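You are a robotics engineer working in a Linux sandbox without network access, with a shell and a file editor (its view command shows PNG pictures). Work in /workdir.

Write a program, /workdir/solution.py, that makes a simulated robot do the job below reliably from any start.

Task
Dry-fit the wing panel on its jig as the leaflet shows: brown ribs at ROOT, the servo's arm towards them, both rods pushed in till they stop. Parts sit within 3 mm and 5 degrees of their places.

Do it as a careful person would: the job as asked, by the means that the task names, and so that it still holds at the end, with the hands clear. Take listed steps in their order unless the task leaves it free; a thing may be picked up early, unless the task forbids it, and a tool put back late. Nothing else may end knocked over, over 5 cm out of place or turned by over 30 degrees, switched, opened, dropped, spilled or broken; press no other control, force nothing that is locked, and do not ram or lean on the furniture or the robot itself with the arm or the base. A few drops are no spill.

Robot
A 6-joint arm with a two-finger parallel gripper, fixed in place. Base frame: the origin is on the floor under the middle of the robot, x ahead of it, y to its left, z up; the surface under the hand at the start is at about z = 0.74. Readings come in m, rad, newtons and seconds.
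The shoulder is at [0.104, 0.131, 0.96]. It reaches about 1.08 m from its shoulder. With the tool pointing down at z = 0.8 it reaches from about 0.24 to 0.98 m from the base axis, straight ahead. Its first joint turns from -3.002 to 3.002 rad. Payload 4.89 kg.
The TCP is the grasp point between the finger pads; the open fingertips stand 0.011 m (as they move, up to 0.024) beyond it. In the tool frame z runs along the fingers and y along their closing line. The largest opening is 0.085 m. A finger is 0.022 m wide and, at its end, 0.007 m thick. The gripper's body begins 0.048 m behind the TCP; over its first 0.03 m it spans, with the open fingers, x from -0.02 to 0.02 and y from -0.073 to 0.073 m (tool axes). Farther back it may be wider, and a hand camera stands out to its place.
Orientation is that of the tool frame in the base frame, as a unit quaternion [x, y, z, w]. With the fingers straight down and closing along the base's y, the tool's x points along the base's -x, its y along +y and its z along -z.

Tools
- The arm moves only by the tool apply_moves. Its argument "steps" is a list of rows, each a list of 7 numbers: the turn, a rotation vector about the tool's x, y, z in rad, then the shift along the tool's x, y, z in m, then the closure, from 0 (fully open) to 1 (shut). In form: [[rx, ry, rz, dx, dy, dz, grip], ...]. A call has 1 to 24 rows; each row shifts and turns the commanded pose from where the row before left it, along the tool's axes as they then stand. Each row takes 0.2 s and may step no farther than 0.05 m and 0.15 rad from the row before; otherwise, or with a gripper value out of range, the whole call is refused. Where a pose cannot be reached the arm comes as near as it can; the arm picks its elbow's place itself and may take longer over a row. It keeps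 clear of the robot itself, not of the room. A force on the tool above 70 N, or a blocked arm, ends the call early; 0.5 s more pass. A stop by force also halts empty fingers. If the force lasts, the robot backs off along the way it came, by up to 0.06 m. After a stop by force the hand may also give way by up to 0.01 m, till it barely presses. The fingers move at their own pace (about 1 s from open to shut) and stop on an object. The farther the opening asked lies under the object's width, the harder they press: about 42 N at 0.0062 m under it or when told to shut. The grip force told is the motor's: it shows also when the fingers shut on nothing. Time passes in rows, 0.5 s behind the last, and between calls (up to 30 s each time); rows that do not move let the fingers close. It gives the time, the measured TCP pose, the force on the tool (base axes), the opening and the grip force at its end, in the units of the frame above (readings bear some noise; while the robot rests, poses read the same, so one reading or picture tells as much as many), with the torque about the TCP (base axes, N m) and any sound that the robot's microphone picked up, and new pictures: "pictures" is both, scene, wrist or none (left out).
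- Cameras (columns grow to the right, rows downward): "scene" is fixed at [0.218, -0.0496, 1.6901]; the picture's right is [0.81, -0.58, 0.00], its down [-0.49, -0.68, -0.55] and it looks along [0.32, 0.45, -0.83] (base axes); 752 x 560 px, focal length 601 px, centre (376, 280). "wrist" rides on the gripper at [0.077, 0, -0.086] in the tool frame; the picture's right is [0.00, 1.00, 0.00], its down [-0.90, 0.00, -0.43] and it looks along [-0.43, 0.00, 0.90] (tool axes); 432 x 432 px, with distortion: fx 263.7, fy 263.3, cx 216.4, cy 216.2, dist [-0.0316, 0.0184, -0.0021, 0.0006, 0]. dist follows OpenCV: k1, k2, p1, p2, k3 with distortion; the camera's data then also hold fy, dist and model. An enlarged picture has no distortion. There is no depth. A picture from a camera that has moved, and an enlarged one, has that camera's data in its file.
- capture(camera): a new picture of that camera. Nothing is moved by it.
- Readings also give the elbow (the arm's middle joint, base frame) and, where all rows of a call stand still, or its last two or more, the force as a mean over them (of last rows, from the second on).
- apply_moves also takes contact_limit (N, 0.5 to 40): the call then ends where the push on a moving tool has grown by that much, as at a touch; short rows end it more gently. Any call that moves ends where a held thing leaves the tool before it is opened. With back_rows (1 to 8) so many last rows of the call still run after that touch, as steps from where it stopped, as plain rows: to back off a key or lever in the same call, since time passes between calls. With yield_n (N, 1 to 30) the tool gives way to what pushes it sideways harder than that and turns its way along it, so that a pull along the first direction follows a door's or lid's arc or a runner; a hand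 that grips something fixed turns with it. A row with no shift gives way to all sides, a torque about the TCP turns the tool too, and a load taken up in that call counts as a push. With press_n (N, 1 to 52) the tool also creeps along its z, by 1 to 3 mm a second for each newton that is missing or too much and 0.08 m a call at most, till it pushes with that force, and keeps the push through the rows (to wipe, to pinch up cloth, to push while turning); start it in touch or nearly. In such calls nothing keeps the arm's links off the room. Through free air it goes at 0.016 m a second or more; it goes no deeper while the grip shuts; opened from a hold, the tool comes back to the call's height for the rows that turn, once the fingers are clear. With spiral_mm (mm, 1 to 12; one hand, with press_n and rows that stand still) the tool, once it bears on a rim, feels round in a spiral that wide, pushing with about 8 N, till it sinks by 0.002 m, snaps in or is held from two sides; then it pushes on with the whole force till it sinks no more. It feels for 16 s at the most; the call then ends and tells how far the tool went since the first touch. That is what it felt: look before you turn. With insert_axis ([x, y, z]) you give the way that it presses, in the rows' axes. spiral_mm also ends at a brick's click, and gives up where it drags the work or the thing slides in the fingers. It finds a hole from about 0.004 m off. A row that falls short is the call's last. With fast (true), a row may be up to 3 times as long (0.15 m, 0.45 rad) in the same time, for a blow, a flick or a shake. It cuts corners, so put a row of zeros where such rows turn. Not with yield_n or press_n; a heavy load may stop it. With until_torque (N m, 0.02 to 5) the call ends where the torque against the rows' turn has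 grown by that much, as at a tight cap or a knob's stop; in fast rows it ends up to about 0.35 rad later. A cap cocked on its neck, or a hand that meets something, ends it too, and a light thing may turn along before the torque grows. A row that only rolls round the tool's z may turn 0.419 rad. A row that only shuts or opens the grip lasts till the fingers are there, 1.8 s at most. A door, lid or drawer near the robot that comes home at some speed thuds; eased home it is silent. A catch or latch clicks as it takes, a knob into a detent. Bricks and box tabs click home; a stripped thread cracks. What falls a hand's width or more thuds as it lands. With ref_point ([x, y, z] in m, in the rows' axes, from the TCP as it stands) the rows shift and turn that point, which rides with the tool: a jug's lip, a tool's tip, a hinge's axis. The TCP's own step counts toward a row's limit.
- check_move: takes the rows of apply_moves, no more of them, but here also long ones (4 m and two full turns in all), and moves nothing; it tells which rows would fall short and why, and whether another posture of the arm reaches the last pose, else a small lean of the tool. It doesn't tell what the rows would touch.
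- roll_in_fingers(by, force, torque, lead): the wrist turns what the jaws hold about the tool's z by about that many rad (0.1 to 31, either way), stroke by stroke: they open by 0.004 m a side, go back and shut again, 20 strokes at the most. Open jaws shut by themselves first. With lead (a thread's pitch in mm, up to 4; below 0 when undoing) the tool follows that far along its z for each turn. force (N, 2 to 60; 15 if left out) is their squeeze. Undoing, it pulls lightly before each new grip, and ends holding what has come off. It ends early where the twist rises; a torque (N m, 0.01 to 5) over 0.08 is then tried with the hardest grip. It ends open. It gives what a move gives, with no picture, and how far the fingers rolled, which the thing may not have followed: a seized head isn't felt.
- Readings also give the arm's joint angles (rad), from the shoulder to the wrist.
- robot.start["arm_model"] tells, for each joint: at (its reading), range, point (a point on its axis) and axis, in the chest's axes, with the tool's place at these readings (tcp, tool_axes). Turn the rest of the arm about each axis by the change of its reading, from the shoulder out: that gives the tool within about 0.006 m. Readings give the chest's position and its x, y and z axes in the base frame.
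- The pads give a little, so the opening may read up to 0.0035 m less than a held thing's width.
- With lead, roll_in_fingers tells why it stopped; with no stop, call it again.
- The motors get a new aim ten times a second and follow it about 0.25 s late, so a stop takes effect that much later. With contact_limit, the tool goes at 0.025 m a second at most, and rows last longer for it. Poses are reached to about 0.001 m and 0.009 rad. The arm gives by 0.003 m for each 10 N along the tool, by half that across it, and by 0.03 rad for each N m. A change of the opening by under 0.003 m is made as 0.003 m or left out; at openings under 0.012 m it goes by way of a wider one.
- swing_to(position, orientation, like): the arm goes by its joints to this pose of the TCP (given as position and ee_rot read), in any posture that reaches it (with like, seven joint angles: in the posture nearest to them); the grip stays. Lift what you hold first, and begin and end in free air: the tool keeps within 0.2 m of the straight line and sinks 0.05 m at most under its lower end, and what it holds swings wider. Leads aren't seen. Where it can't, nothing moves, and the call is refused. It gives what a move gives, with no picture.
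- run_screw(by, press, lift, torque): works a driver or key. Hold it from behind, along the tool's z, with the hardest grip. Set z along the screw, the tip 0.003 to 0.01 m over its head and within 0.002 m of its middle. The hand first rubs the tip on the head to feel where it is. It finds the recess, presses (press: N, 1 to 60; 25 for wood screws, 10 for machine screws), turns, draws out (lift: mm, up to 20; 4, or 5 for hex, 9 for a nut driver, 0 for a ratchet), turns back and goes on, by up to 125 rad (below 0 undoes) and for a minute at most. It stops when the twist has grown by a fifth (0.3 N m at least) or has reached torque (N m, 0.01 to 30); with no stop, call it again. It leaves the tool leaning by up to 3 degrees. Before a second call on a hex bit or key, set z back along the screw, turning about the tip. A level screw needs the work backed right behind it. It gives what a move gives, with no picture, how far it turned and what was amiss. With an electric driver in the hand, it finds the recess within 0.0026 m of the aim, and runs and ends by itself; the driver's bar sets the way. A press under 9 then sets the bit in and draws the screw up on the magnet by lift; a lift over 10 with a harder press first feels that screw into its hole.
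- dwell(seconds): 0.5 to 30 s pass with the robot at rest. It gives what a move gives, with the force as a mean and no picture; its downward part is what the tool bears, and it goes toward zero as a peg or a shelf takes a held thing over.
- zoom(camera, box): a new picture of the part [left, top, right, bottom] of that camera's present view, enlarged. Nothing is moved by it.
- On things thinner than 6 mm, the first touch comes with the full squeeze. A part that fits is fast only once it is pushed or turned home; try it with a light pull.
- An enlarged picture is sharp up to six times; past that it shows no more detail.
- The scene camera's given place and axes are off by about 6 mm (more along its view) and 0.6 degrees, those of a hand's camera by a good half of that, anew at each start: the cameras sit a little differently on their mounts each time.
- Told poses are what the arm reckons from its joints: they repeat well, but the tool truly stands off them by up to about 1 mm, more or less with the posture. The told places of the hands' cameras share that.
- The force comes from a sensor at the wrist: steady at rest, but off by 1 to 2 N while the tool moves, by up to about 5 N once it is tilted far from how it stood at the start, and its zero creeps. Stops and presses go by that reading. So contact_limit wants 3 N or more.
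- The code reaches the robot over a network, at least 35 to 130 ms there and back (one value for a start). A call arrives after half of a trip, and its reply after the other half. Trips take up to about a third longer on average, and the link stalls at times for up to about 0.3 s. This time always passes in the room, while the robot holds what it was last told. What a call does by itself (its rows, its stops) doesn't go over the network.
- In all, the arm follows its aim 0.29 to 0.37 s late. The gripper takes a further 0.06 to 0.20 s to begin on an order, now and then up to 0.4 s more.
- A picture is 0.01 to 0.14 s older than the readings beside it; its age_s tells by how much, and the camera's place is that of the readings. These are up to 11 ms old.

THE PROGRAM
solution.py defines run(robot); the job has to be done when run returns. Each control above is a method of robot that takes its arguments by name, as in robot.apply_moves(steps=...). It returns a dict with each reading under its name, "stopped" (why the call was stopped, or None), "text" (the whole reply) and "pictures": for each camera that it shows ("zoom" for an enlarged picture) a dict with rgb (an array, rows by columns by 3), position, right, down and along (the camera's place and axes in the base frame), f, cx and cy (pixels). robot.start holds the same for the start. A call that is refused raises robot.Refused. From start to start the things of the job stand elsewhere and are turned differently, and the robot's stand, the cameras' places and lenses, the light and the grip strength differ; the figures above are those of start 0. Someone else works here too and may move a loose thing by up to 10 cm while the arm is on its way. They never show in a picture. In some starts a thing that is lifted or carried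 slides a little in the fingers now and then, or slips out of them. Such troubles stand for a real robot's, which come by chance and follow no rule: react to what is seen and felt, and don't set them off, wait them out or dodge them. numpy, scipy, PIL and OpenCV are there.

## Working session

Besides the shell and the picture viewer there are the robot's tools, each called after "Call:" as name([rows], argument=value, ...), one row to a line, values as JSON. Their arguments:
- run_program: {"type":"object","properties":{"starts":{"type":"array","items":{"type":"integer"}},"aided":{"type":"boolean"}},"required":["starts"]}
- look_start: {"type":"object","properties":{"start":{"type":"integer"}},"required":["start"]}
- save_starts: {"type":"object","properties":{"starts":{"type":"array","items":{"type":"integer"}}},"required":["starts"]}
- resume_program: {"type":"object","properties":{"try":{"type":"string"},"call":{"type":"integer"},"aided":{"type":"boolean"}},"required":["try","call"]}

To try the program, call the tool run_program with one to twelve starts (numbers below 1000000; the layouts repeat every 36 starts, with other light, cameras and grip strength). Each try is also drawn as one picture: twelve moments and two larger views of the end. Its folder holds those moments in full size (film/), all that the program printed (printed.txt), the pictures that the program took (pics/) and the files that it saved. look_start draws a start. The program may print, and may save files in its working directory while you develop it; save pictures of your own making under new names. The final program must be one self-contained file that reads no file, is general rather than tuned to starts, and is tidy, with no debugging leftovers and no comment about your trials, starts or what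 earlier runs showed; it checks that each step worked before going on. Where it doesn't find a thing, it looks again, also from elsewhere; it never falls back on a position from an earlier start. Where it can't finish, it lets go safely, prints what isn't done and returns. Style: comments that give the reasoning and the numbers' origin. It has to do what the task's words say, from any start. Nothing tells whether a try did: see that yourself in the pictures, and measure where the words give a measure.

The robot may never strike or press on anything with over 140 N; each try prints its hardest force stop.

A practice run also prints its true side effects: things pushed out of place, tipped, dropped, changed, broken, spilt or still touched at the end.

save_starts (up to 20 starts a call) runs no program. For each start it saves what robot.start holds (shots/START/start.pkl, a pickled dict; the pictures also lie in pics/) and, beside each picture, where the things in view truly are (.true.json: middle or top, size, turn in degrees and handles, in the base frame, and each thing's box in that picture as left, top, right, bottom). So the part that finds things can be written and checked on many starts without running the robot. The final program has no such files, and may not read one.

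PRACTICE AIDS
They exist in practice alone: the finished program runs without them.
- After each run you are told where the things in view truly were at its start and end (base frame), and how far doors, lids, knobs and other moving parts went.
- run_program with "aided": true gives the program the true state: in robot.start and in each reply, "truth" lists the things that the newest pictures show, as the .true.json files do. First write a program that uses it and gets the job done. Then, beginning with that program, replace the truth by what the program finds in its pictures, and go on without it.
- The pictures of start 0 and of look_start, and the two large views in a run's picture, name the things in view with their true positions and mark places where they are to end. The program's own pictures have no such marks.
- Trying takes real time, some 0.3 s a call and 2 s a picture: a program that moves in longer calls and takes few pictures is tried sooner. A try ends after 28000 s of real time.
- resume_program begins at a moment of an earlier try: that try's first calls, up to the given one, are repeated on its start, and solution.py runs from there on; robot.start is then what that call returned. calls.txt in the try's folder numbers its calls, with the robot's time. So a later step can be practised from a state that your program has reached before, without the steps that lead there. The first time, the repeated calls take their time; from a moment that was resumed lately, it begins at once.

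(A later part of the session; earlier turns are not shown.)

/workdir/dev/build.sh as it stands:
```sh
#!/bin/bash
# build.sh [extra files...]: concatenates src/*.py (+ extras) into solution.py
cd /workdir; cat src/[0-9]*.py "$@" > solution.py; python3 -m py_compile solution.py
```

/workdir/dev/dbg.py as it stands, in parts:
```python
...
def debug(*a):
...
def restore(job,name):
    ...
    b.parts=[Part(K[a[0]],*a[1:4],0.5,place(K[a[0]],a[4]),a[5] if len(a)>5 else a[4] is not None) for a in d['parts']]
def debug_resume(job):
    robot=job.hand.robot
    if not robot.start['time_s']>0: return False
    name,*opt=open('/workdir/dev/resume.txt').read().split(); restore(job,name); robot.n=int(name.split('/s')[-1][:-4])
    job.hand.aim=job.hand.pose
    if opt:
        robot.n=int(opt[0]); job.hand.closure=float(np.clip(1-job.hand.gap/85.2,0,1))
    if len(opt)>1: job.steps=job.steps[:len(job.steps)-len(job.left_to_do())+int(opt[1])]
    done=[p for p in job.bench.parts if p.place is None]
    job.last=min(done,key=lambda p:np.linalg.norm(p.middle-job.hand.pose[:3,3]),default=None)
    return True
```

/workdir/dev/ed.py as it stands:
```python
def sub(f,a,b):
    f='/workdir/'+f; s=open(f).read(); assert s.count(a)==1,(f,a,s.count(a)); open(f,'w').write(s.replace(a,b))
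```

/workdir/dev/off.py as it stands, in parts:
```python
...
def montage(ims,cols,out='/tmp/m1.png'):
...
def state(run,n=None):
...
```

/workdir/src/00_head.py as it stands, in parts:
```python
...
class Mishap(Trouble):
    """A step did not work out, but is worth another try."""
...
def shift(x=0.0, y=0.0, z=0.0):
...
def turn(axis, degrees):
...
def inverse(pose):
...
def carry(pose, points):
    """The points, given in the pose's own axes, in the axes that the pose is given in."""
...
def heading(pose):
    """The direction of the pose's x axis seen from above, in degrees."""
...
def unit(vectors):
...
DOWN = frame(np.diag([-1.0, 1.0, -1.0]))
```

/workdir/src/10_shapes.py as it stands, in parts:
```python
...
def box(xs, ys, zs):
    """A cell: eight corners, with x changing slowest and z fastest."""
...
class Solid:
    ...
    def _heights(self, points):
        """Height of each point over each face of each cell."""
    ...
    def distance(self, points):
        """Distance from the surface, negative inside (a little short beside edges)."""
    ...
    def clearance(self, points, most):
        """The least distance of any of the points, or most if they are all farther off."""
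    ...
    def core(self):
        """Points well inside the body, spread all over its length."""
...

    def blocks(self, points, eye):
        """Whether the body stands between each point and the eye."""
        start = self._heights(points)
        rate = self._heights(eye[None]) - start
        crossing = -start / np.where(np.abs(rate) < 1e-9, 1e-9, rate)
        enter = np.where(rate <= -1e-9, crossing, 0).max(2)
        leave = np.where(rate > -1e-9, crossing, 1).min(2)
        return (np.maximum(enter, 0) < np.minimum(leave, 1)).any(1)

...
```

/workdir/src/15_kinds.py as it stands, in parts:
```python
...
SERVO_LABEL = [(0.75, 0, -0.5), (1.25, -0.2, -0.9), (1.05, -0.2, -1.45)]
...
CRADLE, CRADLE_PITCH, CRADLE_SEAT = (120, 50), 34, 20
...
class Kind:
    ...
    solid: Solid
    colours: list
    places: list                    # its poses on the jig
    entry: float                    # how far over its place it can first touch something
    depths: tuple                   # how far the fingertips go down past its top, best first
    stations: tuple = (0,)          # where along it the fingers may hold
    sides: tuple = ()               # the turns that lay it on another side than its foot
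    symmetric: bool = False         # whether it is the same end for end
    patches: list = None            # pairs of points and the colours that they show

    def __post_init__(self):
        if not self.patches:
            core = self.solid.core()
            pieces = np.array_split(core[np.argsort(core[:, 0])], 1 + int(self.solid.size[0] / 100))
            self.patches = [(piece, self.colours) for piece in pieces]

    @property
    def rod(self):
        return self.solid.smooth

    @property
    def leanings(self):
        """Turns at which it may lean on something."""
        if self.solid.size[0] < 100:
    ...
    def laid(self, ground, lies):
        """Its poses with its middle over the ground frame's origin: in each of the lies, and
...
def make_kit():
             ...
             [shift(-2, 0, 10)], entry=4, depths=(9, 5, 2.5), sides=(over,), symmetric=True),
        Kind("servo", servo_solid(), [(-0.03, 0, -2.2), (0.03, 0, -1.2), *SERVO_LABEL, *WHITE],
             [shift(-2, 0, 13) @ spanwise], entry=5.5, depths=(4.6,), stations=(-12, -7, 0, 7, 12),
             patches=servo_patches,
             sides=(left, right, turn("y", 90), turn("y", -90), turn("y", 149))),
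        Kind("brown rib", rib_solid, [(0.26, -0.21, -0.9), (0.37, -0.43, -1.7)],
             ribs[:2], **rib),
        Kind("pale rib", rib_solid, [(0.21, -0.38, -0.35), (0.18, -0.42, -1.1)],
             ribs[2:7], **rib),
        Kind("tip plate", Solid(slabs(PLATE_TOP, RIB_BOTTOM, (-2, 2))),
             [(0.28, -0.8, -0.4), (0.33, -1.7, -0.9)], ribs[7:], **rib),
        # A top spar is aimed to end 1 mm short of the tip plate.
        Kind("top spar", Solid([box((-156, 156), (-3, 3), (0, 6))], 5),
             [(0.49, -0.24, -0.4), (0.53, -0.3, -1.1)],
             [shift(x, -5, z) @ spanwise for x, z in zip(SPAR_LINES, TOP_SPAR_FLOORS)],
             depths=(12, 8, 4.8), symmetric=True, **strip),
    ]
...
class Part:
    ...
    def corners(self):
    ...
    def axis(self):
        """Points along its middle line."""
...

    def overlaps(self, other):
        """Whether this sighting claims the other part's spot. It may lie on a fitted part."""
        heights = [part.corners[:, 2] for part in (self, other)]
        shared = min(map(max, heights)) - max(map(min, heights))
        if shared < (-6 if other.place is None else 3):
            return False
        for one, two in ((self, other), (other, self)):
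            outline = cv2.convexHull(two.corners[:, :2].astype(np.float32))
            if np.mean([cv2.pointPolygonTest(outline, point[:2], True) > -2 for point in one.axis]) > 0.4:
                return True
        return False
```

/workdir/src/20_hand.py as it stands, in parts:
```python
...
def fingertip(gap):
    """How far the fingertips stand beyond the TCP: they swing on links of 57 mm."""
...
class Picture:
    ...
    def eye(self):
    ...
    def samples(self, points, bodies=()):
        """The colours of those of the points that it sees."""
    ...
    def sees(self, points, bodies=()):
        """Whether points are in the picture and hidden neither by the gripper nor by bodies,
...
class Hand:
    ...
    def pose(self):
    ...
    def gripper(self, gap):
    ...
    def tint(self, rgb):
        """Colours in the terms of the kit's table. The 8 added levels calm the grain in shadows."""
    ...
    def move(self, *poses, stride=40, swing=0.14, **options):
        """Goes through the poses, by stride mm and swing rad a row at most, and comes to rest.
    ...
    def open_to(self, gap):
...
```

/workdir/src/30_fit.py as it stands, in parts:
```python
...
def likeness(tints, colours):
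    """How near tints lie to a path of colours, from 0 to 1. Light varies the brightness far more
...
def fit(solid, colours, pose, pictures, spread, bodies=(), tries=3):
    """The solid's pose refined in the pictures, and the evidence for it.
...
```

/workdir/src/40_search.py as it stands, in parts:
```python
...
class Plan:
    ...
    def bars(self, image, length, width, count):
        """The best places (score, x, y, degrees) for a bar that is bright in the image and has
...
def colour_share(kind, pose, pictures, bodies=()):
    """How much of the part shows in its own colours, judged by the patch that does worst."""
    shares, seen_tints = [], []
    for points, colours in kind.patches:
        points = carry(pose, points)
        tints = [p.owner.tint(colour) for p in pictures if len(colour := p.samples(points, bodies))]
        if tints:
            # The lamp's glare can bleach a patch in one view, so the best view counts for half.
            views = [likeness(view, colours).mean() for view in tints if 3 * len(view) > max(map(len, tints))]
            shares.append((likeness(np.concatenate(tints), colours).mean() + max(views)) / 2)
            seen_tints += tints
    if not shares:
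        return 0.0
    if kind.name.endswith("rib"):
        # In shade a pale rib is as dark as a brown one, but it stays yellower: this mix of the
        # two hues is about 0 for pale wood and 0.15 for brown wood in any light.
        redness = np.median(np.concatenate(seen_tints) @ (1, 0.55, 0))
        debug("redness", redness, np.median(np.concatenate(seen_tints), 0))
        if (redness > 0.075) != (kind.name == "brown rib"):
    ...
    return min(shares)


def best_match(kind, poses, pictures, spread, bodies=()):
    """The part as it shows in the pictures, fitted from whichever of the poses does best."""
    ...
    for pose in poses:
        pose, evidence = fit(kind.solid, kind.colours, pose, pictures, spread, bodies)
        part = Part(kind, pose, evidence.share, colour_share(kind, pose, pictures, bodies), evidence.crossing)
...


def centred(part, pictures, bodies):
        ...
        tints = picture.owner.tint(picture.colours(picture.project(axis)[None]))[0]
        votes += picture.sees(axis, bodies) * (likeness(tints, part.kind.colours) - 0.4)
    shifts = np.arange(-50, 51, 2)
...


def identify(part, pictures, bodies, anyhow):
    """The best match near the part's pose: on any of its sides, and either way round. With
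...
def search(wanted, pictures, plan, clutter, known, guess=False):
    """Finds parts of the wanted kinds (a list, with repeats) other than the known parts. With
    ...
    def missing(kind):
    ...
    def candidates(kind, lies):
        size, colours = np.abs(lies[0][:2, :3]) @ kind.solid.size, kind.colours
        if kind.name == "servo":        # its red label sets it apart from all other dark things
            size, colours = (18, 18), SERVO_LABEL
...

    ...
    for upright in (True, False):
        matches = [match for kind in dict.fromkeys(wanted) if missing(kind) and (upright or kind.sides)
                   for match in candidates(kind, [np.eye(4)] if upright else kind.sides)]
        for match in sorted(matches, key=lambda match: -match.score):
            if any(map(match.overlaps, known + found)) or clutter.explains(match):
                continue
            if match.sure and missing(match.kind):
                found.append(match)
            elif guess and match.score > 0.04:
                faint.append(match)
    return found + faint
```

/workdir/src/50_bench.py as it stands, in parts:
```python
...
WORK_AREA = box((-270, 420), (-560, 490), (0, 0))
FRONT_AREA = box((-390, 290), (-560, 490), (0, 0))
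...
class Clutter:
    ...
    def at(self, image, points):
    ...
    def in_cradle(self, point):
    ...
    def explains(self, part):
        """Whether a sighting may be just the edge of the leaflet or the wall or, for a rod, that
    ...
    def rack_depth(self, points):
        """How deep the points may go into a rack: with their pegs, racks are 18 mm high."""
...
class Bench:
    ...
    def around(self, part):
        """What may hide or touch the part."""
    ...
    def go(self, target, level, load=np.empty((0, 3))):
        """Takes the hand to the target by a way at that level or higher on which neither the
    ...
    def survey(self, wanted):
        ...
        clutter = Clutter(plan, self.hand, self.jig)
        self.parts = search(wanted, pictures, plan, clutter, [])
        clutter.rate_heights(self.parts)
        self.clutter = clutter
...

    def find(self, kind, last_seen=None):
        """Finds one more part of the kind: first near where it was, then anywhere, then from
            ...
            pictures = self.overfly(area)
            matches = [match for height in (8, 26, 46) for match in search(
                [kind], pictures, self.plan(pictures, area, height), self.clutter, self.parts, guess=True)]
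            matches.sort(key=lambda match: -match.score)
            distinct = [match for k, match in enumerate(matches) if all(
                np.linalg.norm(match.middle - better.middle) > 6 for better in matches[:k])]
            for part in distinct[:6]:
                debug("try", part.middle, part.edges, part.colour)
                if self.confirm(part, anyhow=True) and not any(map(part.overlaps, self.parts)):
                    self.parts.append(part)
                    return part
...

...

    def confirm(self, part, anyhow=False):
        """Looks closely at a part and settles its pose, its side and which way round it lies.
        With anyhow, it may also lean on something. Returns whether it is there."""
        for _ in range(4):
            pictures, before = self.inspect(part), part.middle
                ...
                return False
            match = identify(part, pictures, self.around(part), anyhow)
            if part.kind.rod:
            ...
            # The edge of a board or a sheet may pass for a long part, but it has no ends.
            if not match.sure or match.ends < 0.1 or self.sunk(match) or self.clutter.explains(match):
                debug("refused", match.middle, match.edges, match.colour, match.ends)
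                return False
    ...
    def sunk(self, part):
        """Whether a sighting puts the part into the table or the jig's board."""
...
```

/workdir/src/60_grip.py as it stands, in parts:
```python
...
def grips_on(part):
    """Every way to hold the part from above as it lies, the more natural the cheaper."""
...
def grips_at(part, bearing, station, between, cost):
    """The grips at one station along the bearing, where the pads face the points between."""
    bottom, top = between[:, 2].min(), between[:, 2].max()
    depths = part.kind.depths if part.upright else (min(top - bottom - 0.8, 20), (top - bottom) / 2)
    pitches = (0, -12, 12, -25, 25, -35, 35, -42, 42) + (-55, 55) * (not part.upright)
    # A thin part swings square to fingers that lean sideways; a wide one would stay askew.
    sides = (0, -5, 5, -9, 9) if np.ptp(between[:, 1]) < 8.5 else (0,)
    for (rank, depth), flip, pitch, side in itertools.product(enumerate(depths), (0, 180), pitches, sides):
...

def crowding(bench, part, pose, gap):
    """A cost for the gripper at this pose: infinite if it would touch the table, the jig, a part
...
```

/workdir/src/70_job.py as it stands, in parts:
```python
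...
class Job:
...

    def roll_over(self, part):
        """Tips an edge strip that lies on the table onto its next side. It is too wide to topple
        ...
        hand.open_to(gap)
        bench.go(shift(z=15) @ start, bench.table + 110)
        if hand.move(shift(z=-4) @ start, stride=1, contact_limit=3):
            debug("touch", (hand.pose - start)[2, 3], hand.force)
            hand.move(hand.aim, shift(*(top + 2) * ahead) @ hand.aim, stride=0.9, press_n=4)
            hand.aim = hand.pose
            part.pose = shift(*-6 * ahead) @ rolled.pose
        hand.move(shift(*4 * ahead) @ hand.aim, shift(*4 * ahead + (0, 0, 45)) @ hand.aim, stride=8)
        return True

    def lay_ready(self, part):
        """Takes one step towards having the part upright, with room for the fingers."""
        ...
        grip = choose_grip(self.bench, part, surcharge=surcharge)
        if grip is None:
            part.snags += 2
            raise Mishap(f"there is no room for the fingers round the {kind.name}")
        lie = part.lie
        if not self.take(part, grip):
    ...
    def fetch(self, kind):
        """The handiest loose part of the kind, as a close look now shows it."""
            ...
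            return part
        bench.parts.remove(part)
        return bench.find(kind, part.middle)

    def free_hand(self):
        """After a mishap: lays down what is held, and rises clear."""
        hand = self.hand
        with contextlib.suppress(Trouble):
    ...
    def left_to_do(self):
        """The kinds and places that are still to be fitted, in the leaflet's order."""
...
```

View /tmp/m1.png

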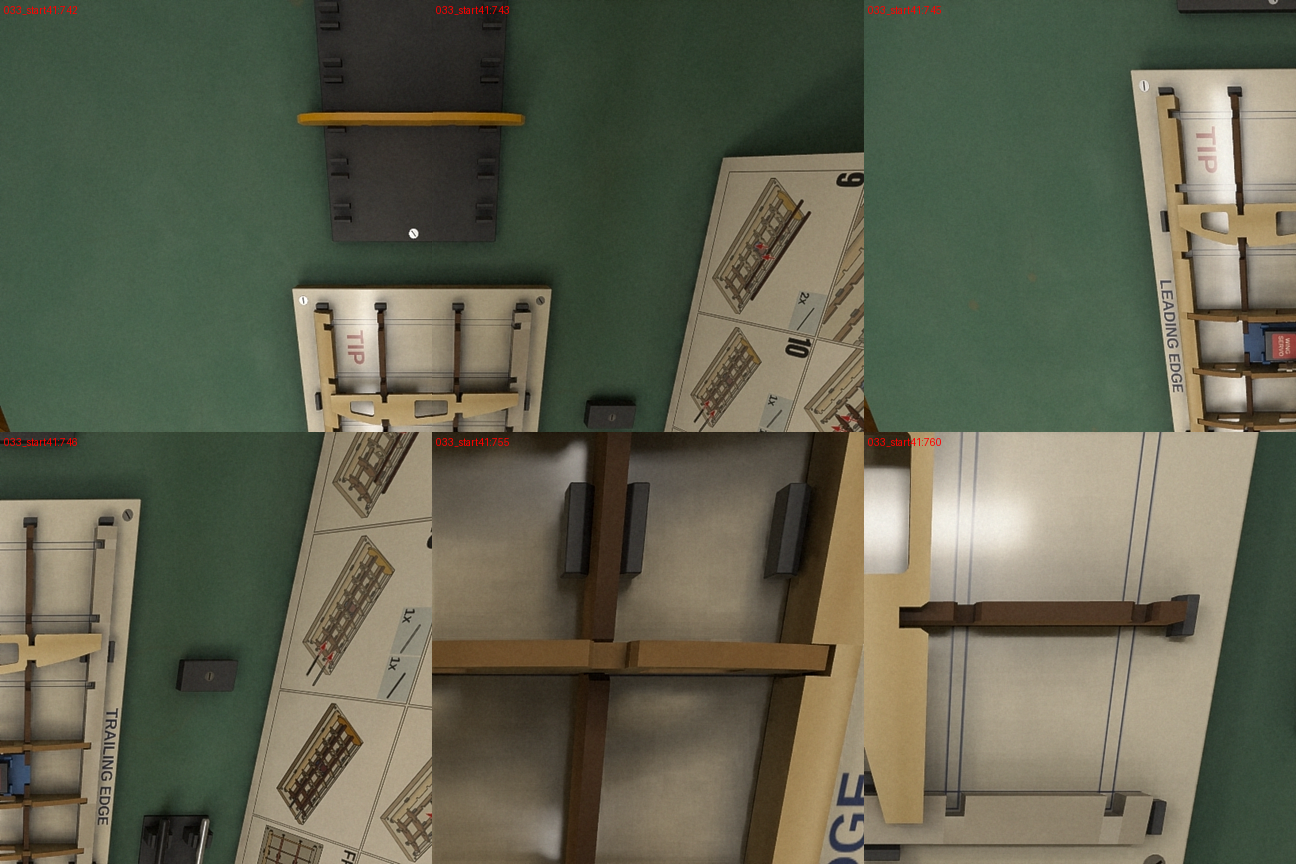

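```bash
cd /workdir && cat > dev/o_flat.py <<'EOF'
import sys; sys.path.insert(0,'/workdir/dev')
from off import *
j=state('033_start41',725); b=j.bench; pics=j.pics(742,749); k=j.K['pale rib']
area=np.clip(box((-226,184),(-102,308),(0,0)),FRONT_AREA[0],WORK_AREA[-1])
plan=b.plan(pics,area,26); t=j.hand.tint(cv2.GaussianBlur(plan.rgb,(0,0),.7)).astype(np.float32)
L=likeness(t,k.colours)
for p in [(577,466),(560,470),(610,462),(498,430),(575,402),(543,430)]:
    c=((np.array(p)-plan.low)/plan.pitch).astype(int); print(p,t[c[1],c[0]],L[c[1],c[0]])
print(np.array(plan.bars(L.astype(np.float32),151,28,8)))
montage([Image.fromarray(np.clip(plan.rgb,0,255).astype(np.uint8)),Image.fromarray((L*255).astype(np.uint8))],2)
EOF
python3 dev/o_flat.py
```

```text
(577, 466) [-0.    0.04 -0.23] 0.03535738
(560, 470) [ 0.09 -0.22 -0.16] 0.41888475
(610, 462) [ 0.06 -0.16  0.17] 0.1086136
(498, 430) [ 0.08 -0.13 -0.03] 0.1702908
(575, 402) [ 0.18 -0.3  -1.12] 0.93214804
(543, 430) [ 0.23 -0.17 -1.03] 0.44557828
[[  0.21 574.54 306.61   0.  ]
 [  0.2  573.35 402.03   3.  ]
 [  0.19 501.04 353.55  84.  ]
 [  0.17 501.95 473.25  96.  ]
 [  0.15 575.79 352.86   0.  ]
 [  0.14 577.04 467.86   0.  ]
 [  0.11 567.04 667.86   0.  ]
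 [  0.08 501.65 251.68  84.  ]]
```

View /tmp/m1.png

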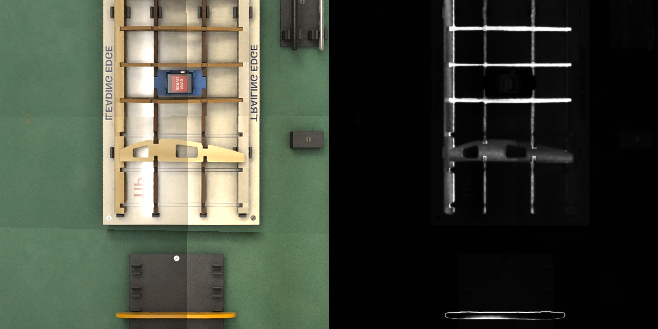

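```bash
cd /workdir && cat > dev/o_face.py <<'EOF'
import sys; sys.path.insert(0,'/workdir/dev')
from off import *
import re
for d in sorted(glob.glob('/workdir/runs/0[23]*')):
    if not os.path.exists(d+'/log.txt'): continue
    done=set()
    for l in open(d+'/log.txt'):
        m=re.match(r'seen (\d+) \[(.*?)\] (h\S+) tilt (\d+) (\S+)',l)
        if not m or not 70<int(m[4])<110 or float(m[5])<0.4: continue
        try: j=state(os.path.basename(d),int(m[1]))
        except Exception as e: continue
        mid=carry(j.bench.jig,np.array(m[2].split(),float)); p=min(j.bench.parts,key=lambda p:np.linalg.norm(p.middle-mid))
        if p.kind.solid.size[1]>5 or p.kind.name in done: continue
        done.add(p.kind.name)
        try: pics=j.pics(int(m[1])-5,int(m[1]))
        except Exception: continue
        pts=carry(p.pose,p.kind.solid.core())
        T=[j.hand.tint(c) for q in pics if len(c:=q.samples(pts))>5]
        print(os.path.basename(d),m[1],p.kind.name,'z%d'%float(m[2].split()[2]),*[np.median(t,0) for t in T])
EOF
python3 dev/o_face.py 2>&1 | cut -c1-170 | tail -30
```

```text
023_start36 99 slotted spar z-15 [ 0.29 -0.47 -0.36] [ 0.28 -0.42 -0.62] [ 0.27 -0.41 -0.4 ] [ 0.25 -0.35 -0.5 ]
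023_start53 93 slotted spar z-15 [ 0.32 -0.48 -0.5 ] [ 0.33 -0.52 -0.32] [ 0.31 -0.45 -0.28] [ 0.33 -0.5  -0.36]
025_start53 94 slotted spar z-15 [ 0.26 -0.41 -0.56] [ 0.27 -0.46 -0.38] [ 0.26 -0.39 -0.36] [ 0.28 -0.43 -0.43]
028_start42 199 slotted spar z-11
032_start36 94 slotted spar z-15 [ 0.29 -0.47 -0.42] [ 0.28 -0.4  -0.59] [ 0.3  -0.47 -0.38] [ 0.27 -0.37 -0.49]
032_start53 94 slotted spar z-15 [ 0.27 -0.4  -0.56] [ 0.28 -0.45 -0.41] [ 0.27 -0.4  -0.35] [ 0.28 -0.44 -0.41]
033_start39 99 slotted spar z9 [ 0.31 -0.47 -0.55] [ 0.29 -0.48 -0.73] [ 0.25 -0.39 -0.23] [ 0.25 -0.42 -0.35]
033_start40 453 brown rib z16 [ 0.39 -0.37 -1.07] [ 0.37 -0.31 -1.06] [ 0.35 -0.28 -0.99]
033_start44 117 slotted spar z-15 [ 0.28 -0.42 -0.32] [ 0.3  -0.44 -0.46] [ 0.29 -0.39 -0.34] [ 0.3  -0.42 -0.39]
```

```bash
cd /workdir && cp -r src /tmp/src_033 && cat > /tmp/e1.py <<'EOF'
import sys; sys.path.insert(0,'dev')
from ed import sub
# shapes
sub('src/10_shapes.py','''    def blocks(self, points, eye):
        """Whether the body stands between each point and the eye."""
        start = self._heights(points)
        rate = self._heights(eye[None]) - start
''','''    def blocks(self, points, eye, margin=0):
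        """Whether the body, grown by the margin, stands between each point and the eye."""
        start = self._heights(points) - margin
        rate = self._heights(eye[None]) - margin - start
''')
# kinds
sub('src/15_kinds.py','''    patches: list = None            # pairs of points and the colours that they show

    def __post_init__(self):
        if not self.patches:
            core = self.solid.core()
            pieces = np.array_split(core[np.argsort(core[:, 0])], 1 + int(self.solid.size[0] / 100))
            self.patches = [(piece, self.colours) for piece in pieces]
''','''    face: tuple = ()                # paler colours that it shows with its side to the lamp
    patches: list = None            # pairs of points and, if they have their own, their colours

    def __post_init__(self):
        if not self.patches:
            core = self.solid.core()
            pieces = np.array_split(core[np.argsort(core[:, 0])], 1 + int(self.solid.size[0] / 100))
            self.patches = [(piece, None) for piece in pieces]

    def colours_at(self, pose):
        return self.colours if pose[2, 2] > 0.9 else [*self.face, *self.colours]
''')
sub('src/15_kinds.py','''             ribs[2:7], **rib),''','''             ribs[2:7], face=[(0.07, -0.18, 0.15)], **rib),''')
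a=open('src/15_kinds.py').read(); k=a.index('    def overlaps(self, other):')
open('src/15_kinds.py','w').write(a[:k]+'''    def covers(self, other):
        """Whether the other's middle line runs through this part's spot, at about its height."""
        heights = [part.corners[:, 2] for part in (self, other)]
        outline = cv2.convexHull(self.corners[:, :2].astype(np.float32))
        inside = [cv2.pointPolygonTest(outline, point[:2], True) > -2 for point in other.axis]
        return min(map(max, heights)) - max(map(min, heights)) > -6 and np.mean(inside) > 0.4


''')
# search
sub('src/40_search.py','''    for points, colours in kind.patches:
        points = carry(pose, points)
''','''    for points, colours in kind.patches:
        points, colours = carry(pose, points), colours or kind.colours_at(pose)
''')
sub('src/40_search.py','''def best_match(kind,''','''def is_new(part, pictures, known):
    """Whether the part's colours show where no known part would account for them. A ghost of a
    known part scores under 0.2 so, and a part that leans on its like over 0.35."""
    if any(other.place is None and other.covers(part) for other in known):
        return False
    near = [other for other in known if np.linalg.norm(other.axis[:, None] - part.axis, axis=2).min() < 80]
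    fresh = []
    for picture, (points, colours) in itertools.product(pictures, part.kind.patches):
        points = carry(part.pose, points)
        points = points[picture.sees(points)]
        if len(points):
            tints = picture.owner.tint(picture.samples(points))
            alike = likeness(tints, colours or part.kind.colours_at(part.pose))
            beyond = points + 100 * unit(points - picture.eye)
            for other in near:
                back = inverse(other.pose)
                behind = other.kind.solid.blocks(carry(back, beyond), carry(back, picture.eye), 1.5)
                alike *= 1 - behind * likeness(tints, other.kind.colours_at(other.pose))
            fresh.extend(alike)
    debug("fresh", part.middle, np.sum(fresh) / max(len(fresh), 1))
    return np.sum(fresh) > 0.27 * len(fresh)


def best_match(kind,''')
sub('src/40_search.py','fit(kind.solid, kind.colours, pose, pictures, spread, bodies)','fit(kind.solid, kind.colours_at(pose), pose, pictures, spread, bodies)')
sub('src/40_search.py','likeness(tints, part.kind.colours) - 0.4','likeness(tints, part.kind.colours_at(part.pose)) - 0.4')
sub('src/40_search.py','@ kind.solid.size, kind.colours\n','@ kind.solid.size, kind.colours_at(lies[0])\n')
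sub('src/40_search.py','''        matches = [match for kind in dict.fromkeys(wanted) if missing(kind) and (upright or kind.sides)
                   for match in candidates(kind, [np.eye(4)] if upright else kind.sides)]
        for match in sorted(matches, key=lambda match: -match.score):
            if any(map(match.overlaps, known + found)) or clutter.explains(match):
                continue
            if match.sure and missing(match.kind):
                found.append(match)
            elif guess and match.score > 0.04:
                faint.append(match)
    return found + faint
''','''        kinds = [kind for kind in dict.fromkeys(wanted) if missing(kind) and (upright or kind.sides)]
        matches = [match for kind in kinds for match in candidates(kind, [np.eye(4)] if upright else kind.sides)]
        for match in sorted(matches, key=lambda match: -match.score):
            if clutter.explains(match) or any(match.covers(other) or other.covers(match) for other in found):
                continue
            if guess:
                faint += [match] * bool(match.score > 0.04)
            elif match.sure and missing(match.kind):
                found.append(match)
    return found + faint
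''')
EOF
python3 /tmp/e1.py; grep -n "def search" -A8 src/40_search.py
```

```text
187:def search(wanted, pictures, plan, clutter, known, guess=False):
188-    """Finds parts of the wanted kinds (a list, with repeats) other than the known parts. With
189-    guess, it also gives faint matches, which are then to be looked at closely."""
190-    tints = pictures[0].owner.tint(cv2.GaussianBlur(plan.rgb, (0, 0), 0.7)).astype(np.float32)
191-    # The leaflet's drawings would pass for parts.
192-    allowed = plan.rgb.any(2) & ~clutter.at(clutter.paper, plan.points)
193-    found, faint = [], []
194-
195-    def missing(kind):
```

```bash
cd /workdir && cat > /tmp/e2.py <<'EOF'
import sys; sys.path.insert(0,'dev')
from ed import sub
a=open('src/40_search.py').read(); k=a.index('def search(wanted')
open('src/40_search.py','w').write(a[:k]+'''def sightings(kind, upright, pictures, plan, clutter):
    """The kind's matches, upright or else on its sides, where the plan looks most like it."""
    lies = [np.eye(4)] if upright else kind.sides
    if not lies:
        return []
    size, colours = np.abs(lies[0][:2, :3]) @ kind.solid.size, kind.colours_at(lies[0])
    if kind.name == "servo":            # its red label sets it apart from all other dark things
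        size, colours = (18, 18), SERVO_LABEL
    # The leaflet's drawings would pass for parts, and a rack's edge for the black rod.
    allowed = plan.rgb.any(2) & ~clutter.at(clutter.paper, plan.points)
    if kind.name == "black rod":
        allowed &= ~clutter.at(clutter.racks, plan.points)
    image = likeness(pictures[0].owner.tint(cv2.GaussianBlur(plan.rgb, (0, 0), 0.7)), colours) * allowed
    bars = plan.bars(image.astype(np.float32), *size, len(kind.places) + 3)
    spots = [shift(x, y, plan.z - 7) @ turn("z", degrees) for strength, x, y, degrees in bars if strength > 0.18]
    matches = []
    if kind.rod:                        # it hardly stands out from its cradle, whose edges do
        spots = [spot for spot in spots if not clutter.in_cradle(spot[:3, 3])
                 or abs(spot[:3, 0] @ clutter.cradle[:3, 1]) > 0.15]
        matches = [best_match(kind, [clutter.cradle @ shift(y=side * CRADLE_PITCH / 2)], pictures,
                              (4, 3, 0.3, 0.1, 0.1, 2)) for side in (-1, 1)]
    matches += [best_match(kind, kind.laid(spot, lies), pictures, (4, 3, 7, 3, 2, 1 + 150 / size[0]))
                for spot in spots]
    return [match for match in matches if not clutter.explains(match)]


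''')
sub('src/40_search.py','''def is_new(part, pictures, known):
    """Whether the part's colours show where no known part would account for them. A ghost of a
    known part scores under 0.2 so, and a part that leans on its like over 0.35."""
    if any(other.place is None and other.covers(part) for other in known):
        return False
''','''def novelty(part, pictures, known):
    """How much of the part shows in its colours where no known part would account for them.
    A known part's edges may pass for a new part at another height or on another side."""
    if any(other.place is None and other.covers(part) for other in known):
        return 0.0
''')
sub('src/40_search.py','''    debug("fresh", part.middle, np.sum(fresh) / max(len(fresh), 1))
    return np.sum(fresh) > 0.27 * len(fresh)
''','''    return sum(fresh) / max(len(fresh), 1)
''')
sub('src/50_bench.py','''        self.parts = search(wanted, pictures, plan, clutter, [])
''','''        missing = collections.Counter(wanted)
        # Most parts stand upright; those that aren't found so are looked for on their sides.
        for upright in (True, False):
            matches = [match for kind in +missing for match in sightings(kind, upright, pictures, plan, clutter)]
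            for match in sorted(matches, key=lambda match: -match.score):
                taken = any(match.covers(part) or part.covers(match) for part in self.parts)
                if match.sure and missing[match.kind] and not taken:
                    missing[match.kind] -= 1
                    self.parts.append(match)
''')
sub('src/50_bench.py','''            matches = [match for height in (8, 26, 46) for match in search(
                [kind], pictures, self.plan(pictures, area, height), self.clutter, self.parts, guess=True)]
            matches.sort(key=lambda match: -match.score)
            distinct = [match for k, match in enumerate(matches) if all(
                np.linalg.norm(match.middle - better.middle) > 6 for better in matches[:k])]
            for part in distinct[:6]:
                debug("try", part.middle, part.edges, part.colour)
                if self.confirm(part, anyhow=True) and not any(map(part.overlaps, self.parts)):
''','''            plans = [self.plan(pictures, area, height) for height in (8, 26, 46)]
            matches = [match for plan, upright in itertools.product(plans, (True, False))
                       for match in sightings(kind, upright, pictures, plan, self.clutter)]
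            # From afar even a faint match is worth a close look, unless a known part explains it.
            promise = {match: match.edges * min(match.colour, novelty(match, pictures, self.parts))
                       for match in matches}
            matches = sorted((match for match in matches if promise[match] > 0.04), key=promise.get, reverse=True)
            distinct = [match for k, match in enumerate(matches) if all(
                np.linalg.norm(match.middle - better.middle) > 6 for better in matches[:k])]
            for part in distinct[:6]:
                debug("try", part.middle, part.edges, part.colour, promise[part] / part.edges)
                if self.confirm(part):
''')
sub('src/50_bench.py','''    def confirm(self, part, anyhow=False):
        """Looks closely at a part and settles its pose, its side and which way round it lies.
        With anyhow, it may also lean on something. Returns whether it is there."""
        for _ in range(4):''','''    def confirm(self, part):
        """Looks closely at a part and settles its pose, its side and which way round it lies.
        Returns whether it is there. One that is not yet known may have fallen, and lean on something."""
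        new = part not in self.parts
        for _ in range(4):''')
sub('src/50_bench.py','identify(part, pictures, self.around(part), anyhow)','identify(part, pictures, self.around(part), anyhow=new)')
sub('src/50_bench.py','''            if not match.sure or match.ends < 0.1 or self.sunk(match) or self.clutter.explains(match):
''','''            if new: debug("novelty", novelty(match, pictures, self.parts))
            if (not match.sure or match.ends < 0.1 or self.sunk(match) or self.clutter.explains(match)
                    or new and novelty(match, pictures, self.parts) < 0.3):
''')
# grips
sub('src/60_grip.py','''    bottom, top = between[:, 2].min(), between[:, 2].max()
''','''    bottom, top = between[:, 2].min(), between[:, 2].max()
    rim = between[np.abs(between[:, 1] - between[:, 1].mean()) > 0.3 * np.ptp(between[:, 1]), 2].max(initial=bottom)
    if top > rim + 12:                  # the servo's arm may stand up between the fingers
        top = rim
''')
sub('src/60_grip.py','''def crowding(''','''def presses_on(part, gripper):
    """Poses at which the shut gripper's tips bear on the part's top, nearest to its middle first."""
    solid = part.kind.solid
    under_tips = np.array(list(itertools.product((-9, 0, 9), range(-6, 7, 2), np.arange(-30, 30, 0.5))))
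    for station, way in itertools.product(sorted(part.kind.stations, key=abs)[:9], (0, 180, 90, 270)):
        over = part.bearing @ shift(station) @ turn("z", way)
        inside = under_tips[solid.distance(carry(inverse(part.pose) @ over, under_tips)) < 0]
        if len(inside):
            pose = over @ shift(z=inside[:, 2].max()) @ DOWN @ shift(z=-fingertip(0))
            if gripper.clearance(carry(shift(z=4) @ inverse(pose) @ part.pose, solid.points), 3) > 1.5:
                yield pose


def crowding(''')
sub('src/70_job.py','''    def lay_ready(self, part):''','''    def drag(self, part):
        """Where the fingers can't get round a part, their shut tips press on its top and draw
        it to where they can. The pads' rubber grips it better than the bench does."""
        hand, bench = self.hand, self.bench
        # Raised a little, its points are clear of what it rests on.
        points = carry(part.pose, part.kind.solid.points) + (0, 0, 1.5)
        grips = [grip for grip in grips_on(part) if (part.squared @ grip.approach)[2, 2] < -0.998]
        presses = list(filter(reachable, presses_on(part, hand.gripper(0))))

        def slides(way):
            passed = np.vstack([points + share * way for share in (0.3, 0.55, 0.8, 1)])
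            return (bench.clutter.rack_depth(passed) <= bench.clutter.rack_depth(points) + 1 and all(
                solid.clearance(carry(inverse(pose), passed), 1) > 0 for solid, pose in bench.around(part)))

        def squeeze(way):
            return min(crowding(bench, part, shift(*way) @ part.squared @ grip.approach, grip.width + 12)
                       for grip in sorted(grips, key=lambda grip: grip.cost)[:24])

        ways = [carry(turn("z", heading(part.bearing) + degrees), (length, 0, 0))
                for length in (8, 16, 28) for degrees in range(0, 360, 45)]
        for cost, way in sorted(((squeeze(way) + np.linalg.norm(way) / 20, way) for way in filter(slides, ways)),
                                key=lambda option: option[0]):
            for press in presses if np.isfinite(cost) else ():
                if all(np.isfinite(crowding(bench, part, shift(*share * way) @ press, 0)) for share in (0, 0.5, 1)):
                    debug("drag", way, cost)
                    hand.open_to(0)
                    self.press_along(press, way)
                    part.pose = shift(*way) @ part.pose
                    return
        part.snags += 2
        raise Mishap(f"there is no room for the fingers round the {part.kind.name}")

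    def lay_ready(self, part):''')
sub('src/70_job.py','''        if grip is None:
            part.snags += 2
            raise Mishap(f"there is no room for the fingers round the {kind.name}")
        lie = part.lie''','''        if grip is None:
            self.drag(part)
            return
        lie = part.lie''')
sub('src/70_job.py','''        bench.go(shift(z=15) @ start, bench.table + 110)
        if hand.move(shift(z=-4) @ start, stride=1, contact_limit=3):
            debug("touch", (hand.pose - start)[2, 3], hand.force)
            hand.move(hand.aim, shift(*(top + 2) * ahead) @ hand.aim, stride=0.9, press_n=4)
            hand.aim = hand.pose
            part.pose = shift(*-6 * ahead) @ rolled.pose
        hand.move(shift(*4 * ahead) @ hand.aim, shift(*4 * ahead + (0, 0, 45)) @ hand.aim, stride=8)
        return True
''','''        self.press_along(start, (top + 2) * ahead, then=4 * ahead)
        part.pose = shift(*-6 * ahead) @ rolled.pose
        return True
''')
sub('src/70_job.py','''    def roll_over(self, part):''','''    def press_along(self, start, way, then=np.zeros(3)):
        """Feels down for a touch near the start, and goes along the way, pressing with 4 N. Then it
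        goes a little farther without pressing, and rises."""
        hand = self.hand
        self.bench.go(shift(z=15) @ start, self.bench.table + 110)
        if not hand.move(shift(z=-4) @ start, stride=1, contact_limit=3):
            raise Mishap("the fingertips found nothing to press on")
        debug("touch", (hand.pose - start)[2, 3], hand.force)
        hand.move(hand.aim, shift(*way) @ hand.aim, stride=max(0.9, np.linalg.norm(way) / 20), press_n=4)
        hand.aim = hand.pose
        hand.move(shift(*then) @ hand.aim, shift(*then + (0, 0, 45)) @ hand.aim, stride=8)

    def roll_over(self, part):''')
sub('src/70_job.py','''        bench.parts.remove(part)
        return bench.find(kind, part.middle)
''','''        bench.parts.remove(part)
        # If it doesn't turn up now, it may when its like have been taken away.
        with contextlib.suppress(*[Lost] * (len(loose) > 1)):
            return bench.find(kind, part.middle)
        return self.fetch(kind)
''')
EOF
python3 /tmp/e2.py; dev/build.sh dev/dbg.py dev/drop.py; grep -n "overlaps\|search(" src/*.py dev/o_bench.py; grep -n "DROP" -B3 runs/033_start40/log.txt | tail -4; sed -n '/^53[1-9] /p' runs/033_start40/moves.txt | cut -c1-150;  sed -n '/^48[4-9] \|^49[0-9] /p' runs/033_start44/moves.txt | cut -c1-110
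```

```text
711-match brown rib 0.69/0.95/110
712-hover [-0.04 -0.17  0.    0.04 -0.01 -0.01]
713-grip None 4.10 4.03 30.10 [ 1.2  0.9 -0.3] [-0.25  0.24 -0.62]
714:DROP [-10. 378.  96.]
532 apply_moves 2 {} t=848.2 [559.  747.7 891. ] gap 15.6 F [ 1.   0.2 -0.7] T [-0.02  0.13  0.01] 
533 apply_moves 17 {} t=852.4 [562.4 658.3 824.8] gap 15.6 F [1.4 0.6 0.2] T [-0.09  0.18  0.  ] 
535 apply_moves 5 {'contact_limit': 5} t=854.2 [562.5 658.2 809.1] gap 15.6 F [ 1.2  0.8 -0.5] T [-0.12  0.15  0.01] 
536 apply_moves 21 {'contact_limit': 4} t=859.2 [561.9 658.2 779.3] gap 15.6 F [ 1.3  0.9 -0.1] T [-0.15  0.17  0.01] 
538 apply_moves 2 {} t=860.8 [561.9 658.2 779.3] gap 4.1 F [ 1.2  0.9 -0.3] T [-0.1   0.15  0.  ] 
539 apply_moves 8 {'contact_limit': 10} t=863.1 [562.  658.3 799.7] gap 4.1 F [ 0.9  0.6 -0.9] T [-0.09  0.1  -0.02] 
485 apply_moves 2 {} t=767.4 [662.6 412.2 875.8] gap 41.7 F [ 0.  -0.5 -0.3] T [ 0.05  0.   -0.01] 
486 apply_moves 17 {} t=771.6 [731.6 483.5 815.1] gap 41.7 F [-0.1 -0.6  0. ] T [ 0.06 -0.02  0.01] 
488 apply_moves 5 {'contact_limit': 5} t=773.4 [731.  483.  798.8] gap 41.7 F [-0.1 -0.9 -0.1] T [ 0.09 -0.03 
489 apply_moves 21 {'contact_limit': 4} t=778.4 [731.  483.  768.9] gap 41.7 F [-0.4 -1.   0.1] T [ 0.11 -0.08
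491 apply_moves 2 {} t=780.2 [731.  482.9 769.1] gap 29.9 F [-0.2 -0.7  0.4] T [ 0.07 -0.06  0.02] 
492 apply_moves 8 {'contact_limit': 10} t=782.6 [730.9 482.8 789.2] gap 29.9 F [-0.2 -0.7 -0.8] T [ 0.07 -0.04
493 apply_moves 21 {} t=787.6 [575.  329.9 817.8] gap 29.9 F [ 0.2 -0.3 -0.4] T [0.04 0.02 0.  ] 
494 apply_moves 2 {} t=789.1 [575.  329.9 817.8] gap 44.0 F [ 0.4 -0.3 -0.1] T [0.03 0.04 0.  ] 
495 dwell 0 {'seconds': 1} t=790.7 [575.  329.9 817.8] gap 44.0 F [ 0.5 -0.5 -0.2] T [0.07 0.05 0.01] 
496 apply_moves 2 {} t=791.9 [574.8 329.8 829.9] gap 44.0 F [-0.1 -0.9 -0.2] T [ 0.09 -0.03 -0.02] 
497 apply_moves 2 {} t=793.8 [574.8 329.8 829.9] gap 0.0 F [-0.2 -0.9 -0.2] T [ 0.09 -0.05 -0.02] 
498 apply_moves 3 {} t=795.2 [574.6 329.8 849.9] gap 0.0 F [-0.4 -0.8 -0.7] T [ 0.09 -0.09 -0.02] 
499 apply_moves 2 {} t=797.5 [574.5 329.8 849.9] gap 85.2 F [-0.4 -0.7 -0.5] T [ 0.08 -0.08 -0.02] 
```

```bash
cd /workdir && python3 - <<'EOF'
a=open('dev/dbg.py').read(); k=a.index('def debug_resume')
open('dev/dbg.py','w').write(a[:k]+'''def debug_resume(job):
    import glob,re,shutil
    robot=job.hand.robot; t=robot.start['time_s']
    if not t>0: return False
    best=None
    for d in sorted(glob.glob('/workdir/runs/*'))[::-1]:
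        if not os.path.exists(d+'/moves.txt') or not os.path.exists(d+'/calls.txt'): continue
        for l in open(d+'/moves.txt'):
            m=re.search(r't=(\\S+) \\[(.*?)\\]',l)
            if abs(float(m[1])-t)<3:
                e=abs(float(m[1])-t)+np.abs(np.array(m[2].split(),float)-job.hand.pose[:3,3]).max()
                fs=[f for f in glob.glob(d+'/s*.pkl') if int(f.split('/s')[-1][:-4])<=int(l.split()[0])]
                if fs and (best is None or e<best[0]): best=(e,d,int(l.split()[0]),max(fs,key=lambda f:int(f.split('/s')[-1][:-4])))
    e,d,robot.n,name=best; restore(job,name); debug('resumed',e,name,robot.n)
    n=int(name.split('/s')[-1][:-4]); job.hand.aim=job.hand.pose; job.hand.closure=float(np.clip(1-job.hand.gap/85.2,0,1))
    m=re.search(r'seen %d \\[(.*?)\\]'%n,open(d+'/log.txt').read()); mid=carry(job.bench.jig,np.array(m[1].split(),float))
    job.last=min(job.bench.parts,key=lambda p:np.linalg.norm(p.middle-mid))
    if job.hand.gap<1.5:
        job.last.edges=0; job.in_doubt=True; job.last.pose=shift(*job.hand.pose[:3,3]-job.last.middle)@job.last.pose
    count=int(open('/workdir/dev/resume.txt').read().split()[0])
    if count: job.steps=job.steps[:len(job.steps)-len(job.left_to_do())+count]
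    debug('=====','resumed'); return True
''')
EOF
echo 1 > dev/resume.txt; dev/build.sh dev/dbg.py; for r in 40 41; do grep -A4 dwell runs/033_start$r/moves.txt | tail -3 | cut -c1-80; done; sed -n '/^39[0-9] \|^40[0-5] /p' runs/033_start39/moves.txt | cut -c1-80
```

```text
544 apply_moves 2 {} t=870.2 [561.7 658.1 852.3] gap 0.0 F [ 1.   0.9 -1.2] T [-
545 apply_moves 2 {} t=871.4 [561.7 658.1 852.3] gap 0.0 F [ 1.   0.6 -1.2] T [-
546 apply_moves 2 {} t=873.7 [561.7 658.1 852.3] gap 85.3 F [ 0.9  0.8 -1.2] T [
738 apply_moves 2 {} t=1190.3 [553.4 483.1 858.7] gap 0.0 F [-0.6  0.   0.4] T [
739 apply_moves 2 {} t=1191.4 [553.4 483.1 858.7] gap 0.0 F [-0.3  0.   0.2] T [
740 apply_moves 2 {} t=1193.7 [553.4 483.1 858.6] gap 85.2 F [-0.4 -0.2  0.2] T 
390 apply_moves 7 {} t=646.1 [ 623.7  474.7 1083.2] gap 84.8 F [-0.8  0.8  0. ] 
393 apply_moves 7 {} t=648.5 [ 636.3  395.8 1083. ] gap 84.8 F [-0.6  0.6 -0.3] 
396 apply_moves 13 {} t=654.6 [699.2 573.  852.5] gap 84.8 F [-0.5  0.2 -0.5] T 
398 apply_moves 9 {} t=657.4 [663.2 457.8 876.6] gap 84.8 F [-0.2  0.4 -0.3] T [
400 apply_moves 2 {} t=660.8 [663.2 457.9 876.6] gap 84.8 F [-0.1  0.4 -0.4] T [
401 apply_moves 9 {} t=663.4 [699.9 572.5 851.5] gap 84.8 F [-0.3  0.  -0.6] T [
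403 apply_moves 9 {} t=666.1 [663.6 457.5 875.1] gap 84.8 F [-0.4  0.5 -0.1] T [
405 apply_moves 2 {} t=668.8 [663.6 457.5 875.1] gap 84.8 F [-0.5  0.5 -0.2] T [
```

Call:
resume_program(try="033_start39", call=400, aided=true)

```text
start 39: the program ran to its end; ended at 732 s after 50 calls; force stops 0; side effects: none; picture: runs/034_start39/film.png
truly, at the start (base frame, m): tip plate middle [0.569, 0.721, 0.766], turned -90.0 degrees; pale rib middle [0.569, 0.866, 0.762], turned -90.0 degrees; pale rib middle [0.569, 0.837, 0.762], turned -90.0 degrees; pale rib middle [0.569, 0.779, 0.762], turned -90.0 degrees; pale rib middle [0.569, 0.75, 0.762], turned -90.0 degrees; pale rib middle [0.569, 0.663, 0.762], turned -90.0 degrees; root rib middle [0.569, 0.808, 0.762], turned -90.0 degrees; root rib middle [0.569, 0.692, 0.762], turned -90.0 degrees; slotted spar middle [0.603, 0.217, 0.755], turned -174.0 degrees; slotted spar middle [0.644, 0.167, 0.759], turned 0.0 degrees; leading edge strip middle [0.644, 0.136, 0.76], turned 0.0 degrees; trailing edge strip middle [0.644, 0.105, 0.758], turned 0.0 degrees; top spar middle [0.644, 0.074, 0.755], turned 0.0 degrees; top spar middle [0.491, -0.011, 0.743], turned -168.0 degrees; wing joiner rod middle [0.717, 0.325, 0.764], turned -90.0 degrees; locating rod middle [0.751, 0.325, 0.763], turned -90.0 degrees
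truly, at the end (base frame, m): tip plate middle [0.569, 0.721, 0.766], turned -90.0 degrees; pale rib middle [0.569, 0.866, 0.762], turned -90.0 degrees; pale rib middle [0.569, 0.837, 0.762], turned -90.0 degrees; pale rib middle [0.569, 0.779, 0.762], turned -90.0 degrees; pale rib middle [0.569, 0.75, 0.762], turned -90.0 degrees; pale rib middle [0.569, 0.663, 0.762], turned -90.0 degrees; root rib middle [0.569, 0.808, 0.762], turned -90.0 degrees; root rib middle [0.569, 0.692, 0.762], turned -90.0 degrees; slotted spar middle [0.543, 0.43, 0.765], turned -90.0 degrees; slotted spar middle [0.603, 0.43, 0.765], turned 90.0 degrees; leading edge strip middle [0.498, 0.43, 0.766], turned -90.0 degrees; trailing edge strip middle [0.652, 0.43, 0.764], turned -90.0 degrees; top spar middle [0.644, 0.074, 0.755], turned 0.0 degrees; top spar middle [0.491, -0.011, 0.743], turned -168.0 degrees; wing joiner rod middle [0.717, 0.325, 0.764], turned -90.0 degrees; locating rod middle [0.751, 0.325, 0.763], turned -90.0 degrees
The wing panel is dry-fitted.
```

Call:
resume_program(try="033_start40", call=545, aided=true)

```text
start 40: the program ran to its end; ended at 1390 s after 287 calls; force stops 0; side effects: none; picture: runs/035_start40/film.png
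truly, at the start (base frame, m): tip plate middle [0.569, 0.571, 0.766], turned -90.0 degrees; pale rib middle [0.569, 0.716, 0.762], turned -90.0 degrees; pale rib middle [0.569, 0.687, 0.762], turned -90.0 degrees; pale rib middle [0.569, 0.629, 0.762], turned -90.0 degrees; pale rib middle [0.569, 0.6, 0.762], turned -90.0 degrees; pale rib middle [0.569, 0.513, 0.762], turned -90.0 degrees; root rib middle [0.569, 0.658, 0.762], turned -90.0 degrees; root rib middle [0.569, 0.542, 0.762], turned -90.0 degrees; slotted spar middle [0.644, 0.048, 0.759], turned 0.0 degrees; slotted spar middle [0.507, 0.09, 0.747], turned -178.0 degrees; leading edge strip middle [0.644, -0.014, 0.76], turned 0.0 degrees; trailing edge strip middle [0.644, -0.045, 0.758], turned 0.0 degrees; top spar middle [0.591, -0.163, 0.743], turned -171.0 degrees; top spar middle [0.573, -0.109, 0.752], turned -2.0 degrees; wing joiner rod middle [0.717, 0.175, 0.764], turned -90.0 degrees; locating rod middle [0.751, 0.175, 0.763], turned -90.0 degrees
truly, at the end (base frame, m): tip plate middle [0.569, 0.571, 0.766], turned -90.0 degrees; pale rib middle [0.569, 0.716, 0.762], turned -90.0 degrees; pale rib middle [0.496, 0.49, 0.747], turned 67.0 degrees; pale rib middle [0.569, 0.629, 0.762], turned -90.0 degrees; pale rib middle [0.569, 0.6, 0.762], turned -90.0 degrees; pale rib middle [0.567, 0.514, 0.762], turned -90.0 degrees; root rib middle [0.576, 0.17, 0.772], turned -90.0 degrees; root rib middle [0.576, 0.126, 0.772], turned -90.0 degrees; slotted spar middle [0.603, 0.28, 0.765], turned 90.0 degrees; slotted spar middle [0.543, 0.28, 0.765], turned -90.0 degrees; leading edge strip middle [0.498, 0.28, 0.766], turned -90.0 degrees; trailing edge strip middle [0.653, 0.28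, 0.764], turned -90.0 degrees; top spar middle [0.591, -0.163, 0.743], turned -171.0 degrees; top spar middle [0.573, -0.109, 0.752], turned -2.0 degrees; wing joiner rod middle [0.717, 0.175, 0.764], turned -90.0 degrees; locating rod middle [0.751, 0.175, 0.763], turned -90.0 degrees
Trying again: the fingers met something on their way down to the brown rib.
Trying again: the brown rib is not between the fingers.
The wing panel is dry-fitted.
```

Call:
resume_program(try="033_start41", call=739, aided=true)

```text
start 41: the program ran to its end; ended at 1415 s after 138 calls; force stops 0; side effects: none; picture: runs/036_start41/film.png
truly, at the start (base frame, m): tip plate middle [0.569, 0.672, 0.766], turned -90.0 degrees; pale rib middle [0.569, 0.817, 0.762], turned -90.0 degrees; pale rib middle [0.569, 0.788, 0.762], turned -90.0 degrees; pale rib middle [0.569, 0.73, 0.762], turned -90.0 degrees; pale rib middle [0.569, 0.701, 0.762], turned -90.0 degrees; pale rib middle [0.569, 0.614, 0.762], turned -90.0 degrees; root rib middle [0.569, 0.759, 0.762], turned -90.0 degrees; root rib middle [0.569, 0.643, 0.762], turned -90.0 degrees; slotted spar middle [0.629, 0.162, 0.759], turned -1.0 degrees; slotted spar middle [0.644, 0.117, 0.759], turned 0.0 degrees; leading edge strip middle [0.644, 0.086, 0.76], turned 0.0 degrees; trailing edge strip middle [0.644, 0.055, 0.758], turned 0.0 degrees; top spar middle [0.617, 0.029, 0.755], turned -178.0 degrees; top spar middle [0.569, -0.054, 0.743], turned 166.0 degrees; wing joiner rod middle [0.717, 0.275, 0.764], turned -90.0 degrees; locating rod middle [0.751, 0.275, 0.763], turned -90.0 degrees
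truly, at the end (base frame, m): tip plate middle [0.569, 0.672, 0.766], turned -90.0 degrees; pale rib middle [0.569, 0.817, 0.762], turned -90.0 degrees; pale rib middle [0.576, 0.446, 0.772], turned -90.0 degrees; pale rib middle [0.575, 0.402, 0.772], turned -90.0 degrees; pale rib middle [0.576, 0.358, 0.772], turned -90.0 degrees; pale rib middle [0.576, 0.314, 0.772], turned -90.0 degrees; root rib middle [0.576, 0.27, 0.772], turned -90.0 degrees; root rib middle [0.576, 0.226, 0.772], turned -90.0 degrees; slotted spar middle [0.543, 0.38, 0.765], turned 90.0 degrees; slotted spar middle [0.603, 0.38, 0.765], turned 90.0 degrees; leading edge strip middle [0.498, 0.38, 0.766], turned -90.0 degrees; trailing edge strip middle [0.653, 0.38, 0.764], turned -90.0 degrees; top spar middle [0.617, 0.029, 0.755], turned -178.0 degrees; top spar middle [0.569, -0.054, 0.743], turned 166.0 degrees; wing joiner rod middle [0.717, 0.275, 0.764], turned -90.0 degrees; locating rod middle [0.751, 0.275, 0.763], turned -90.0 degrees
The wing panel is dry-fitted.
```

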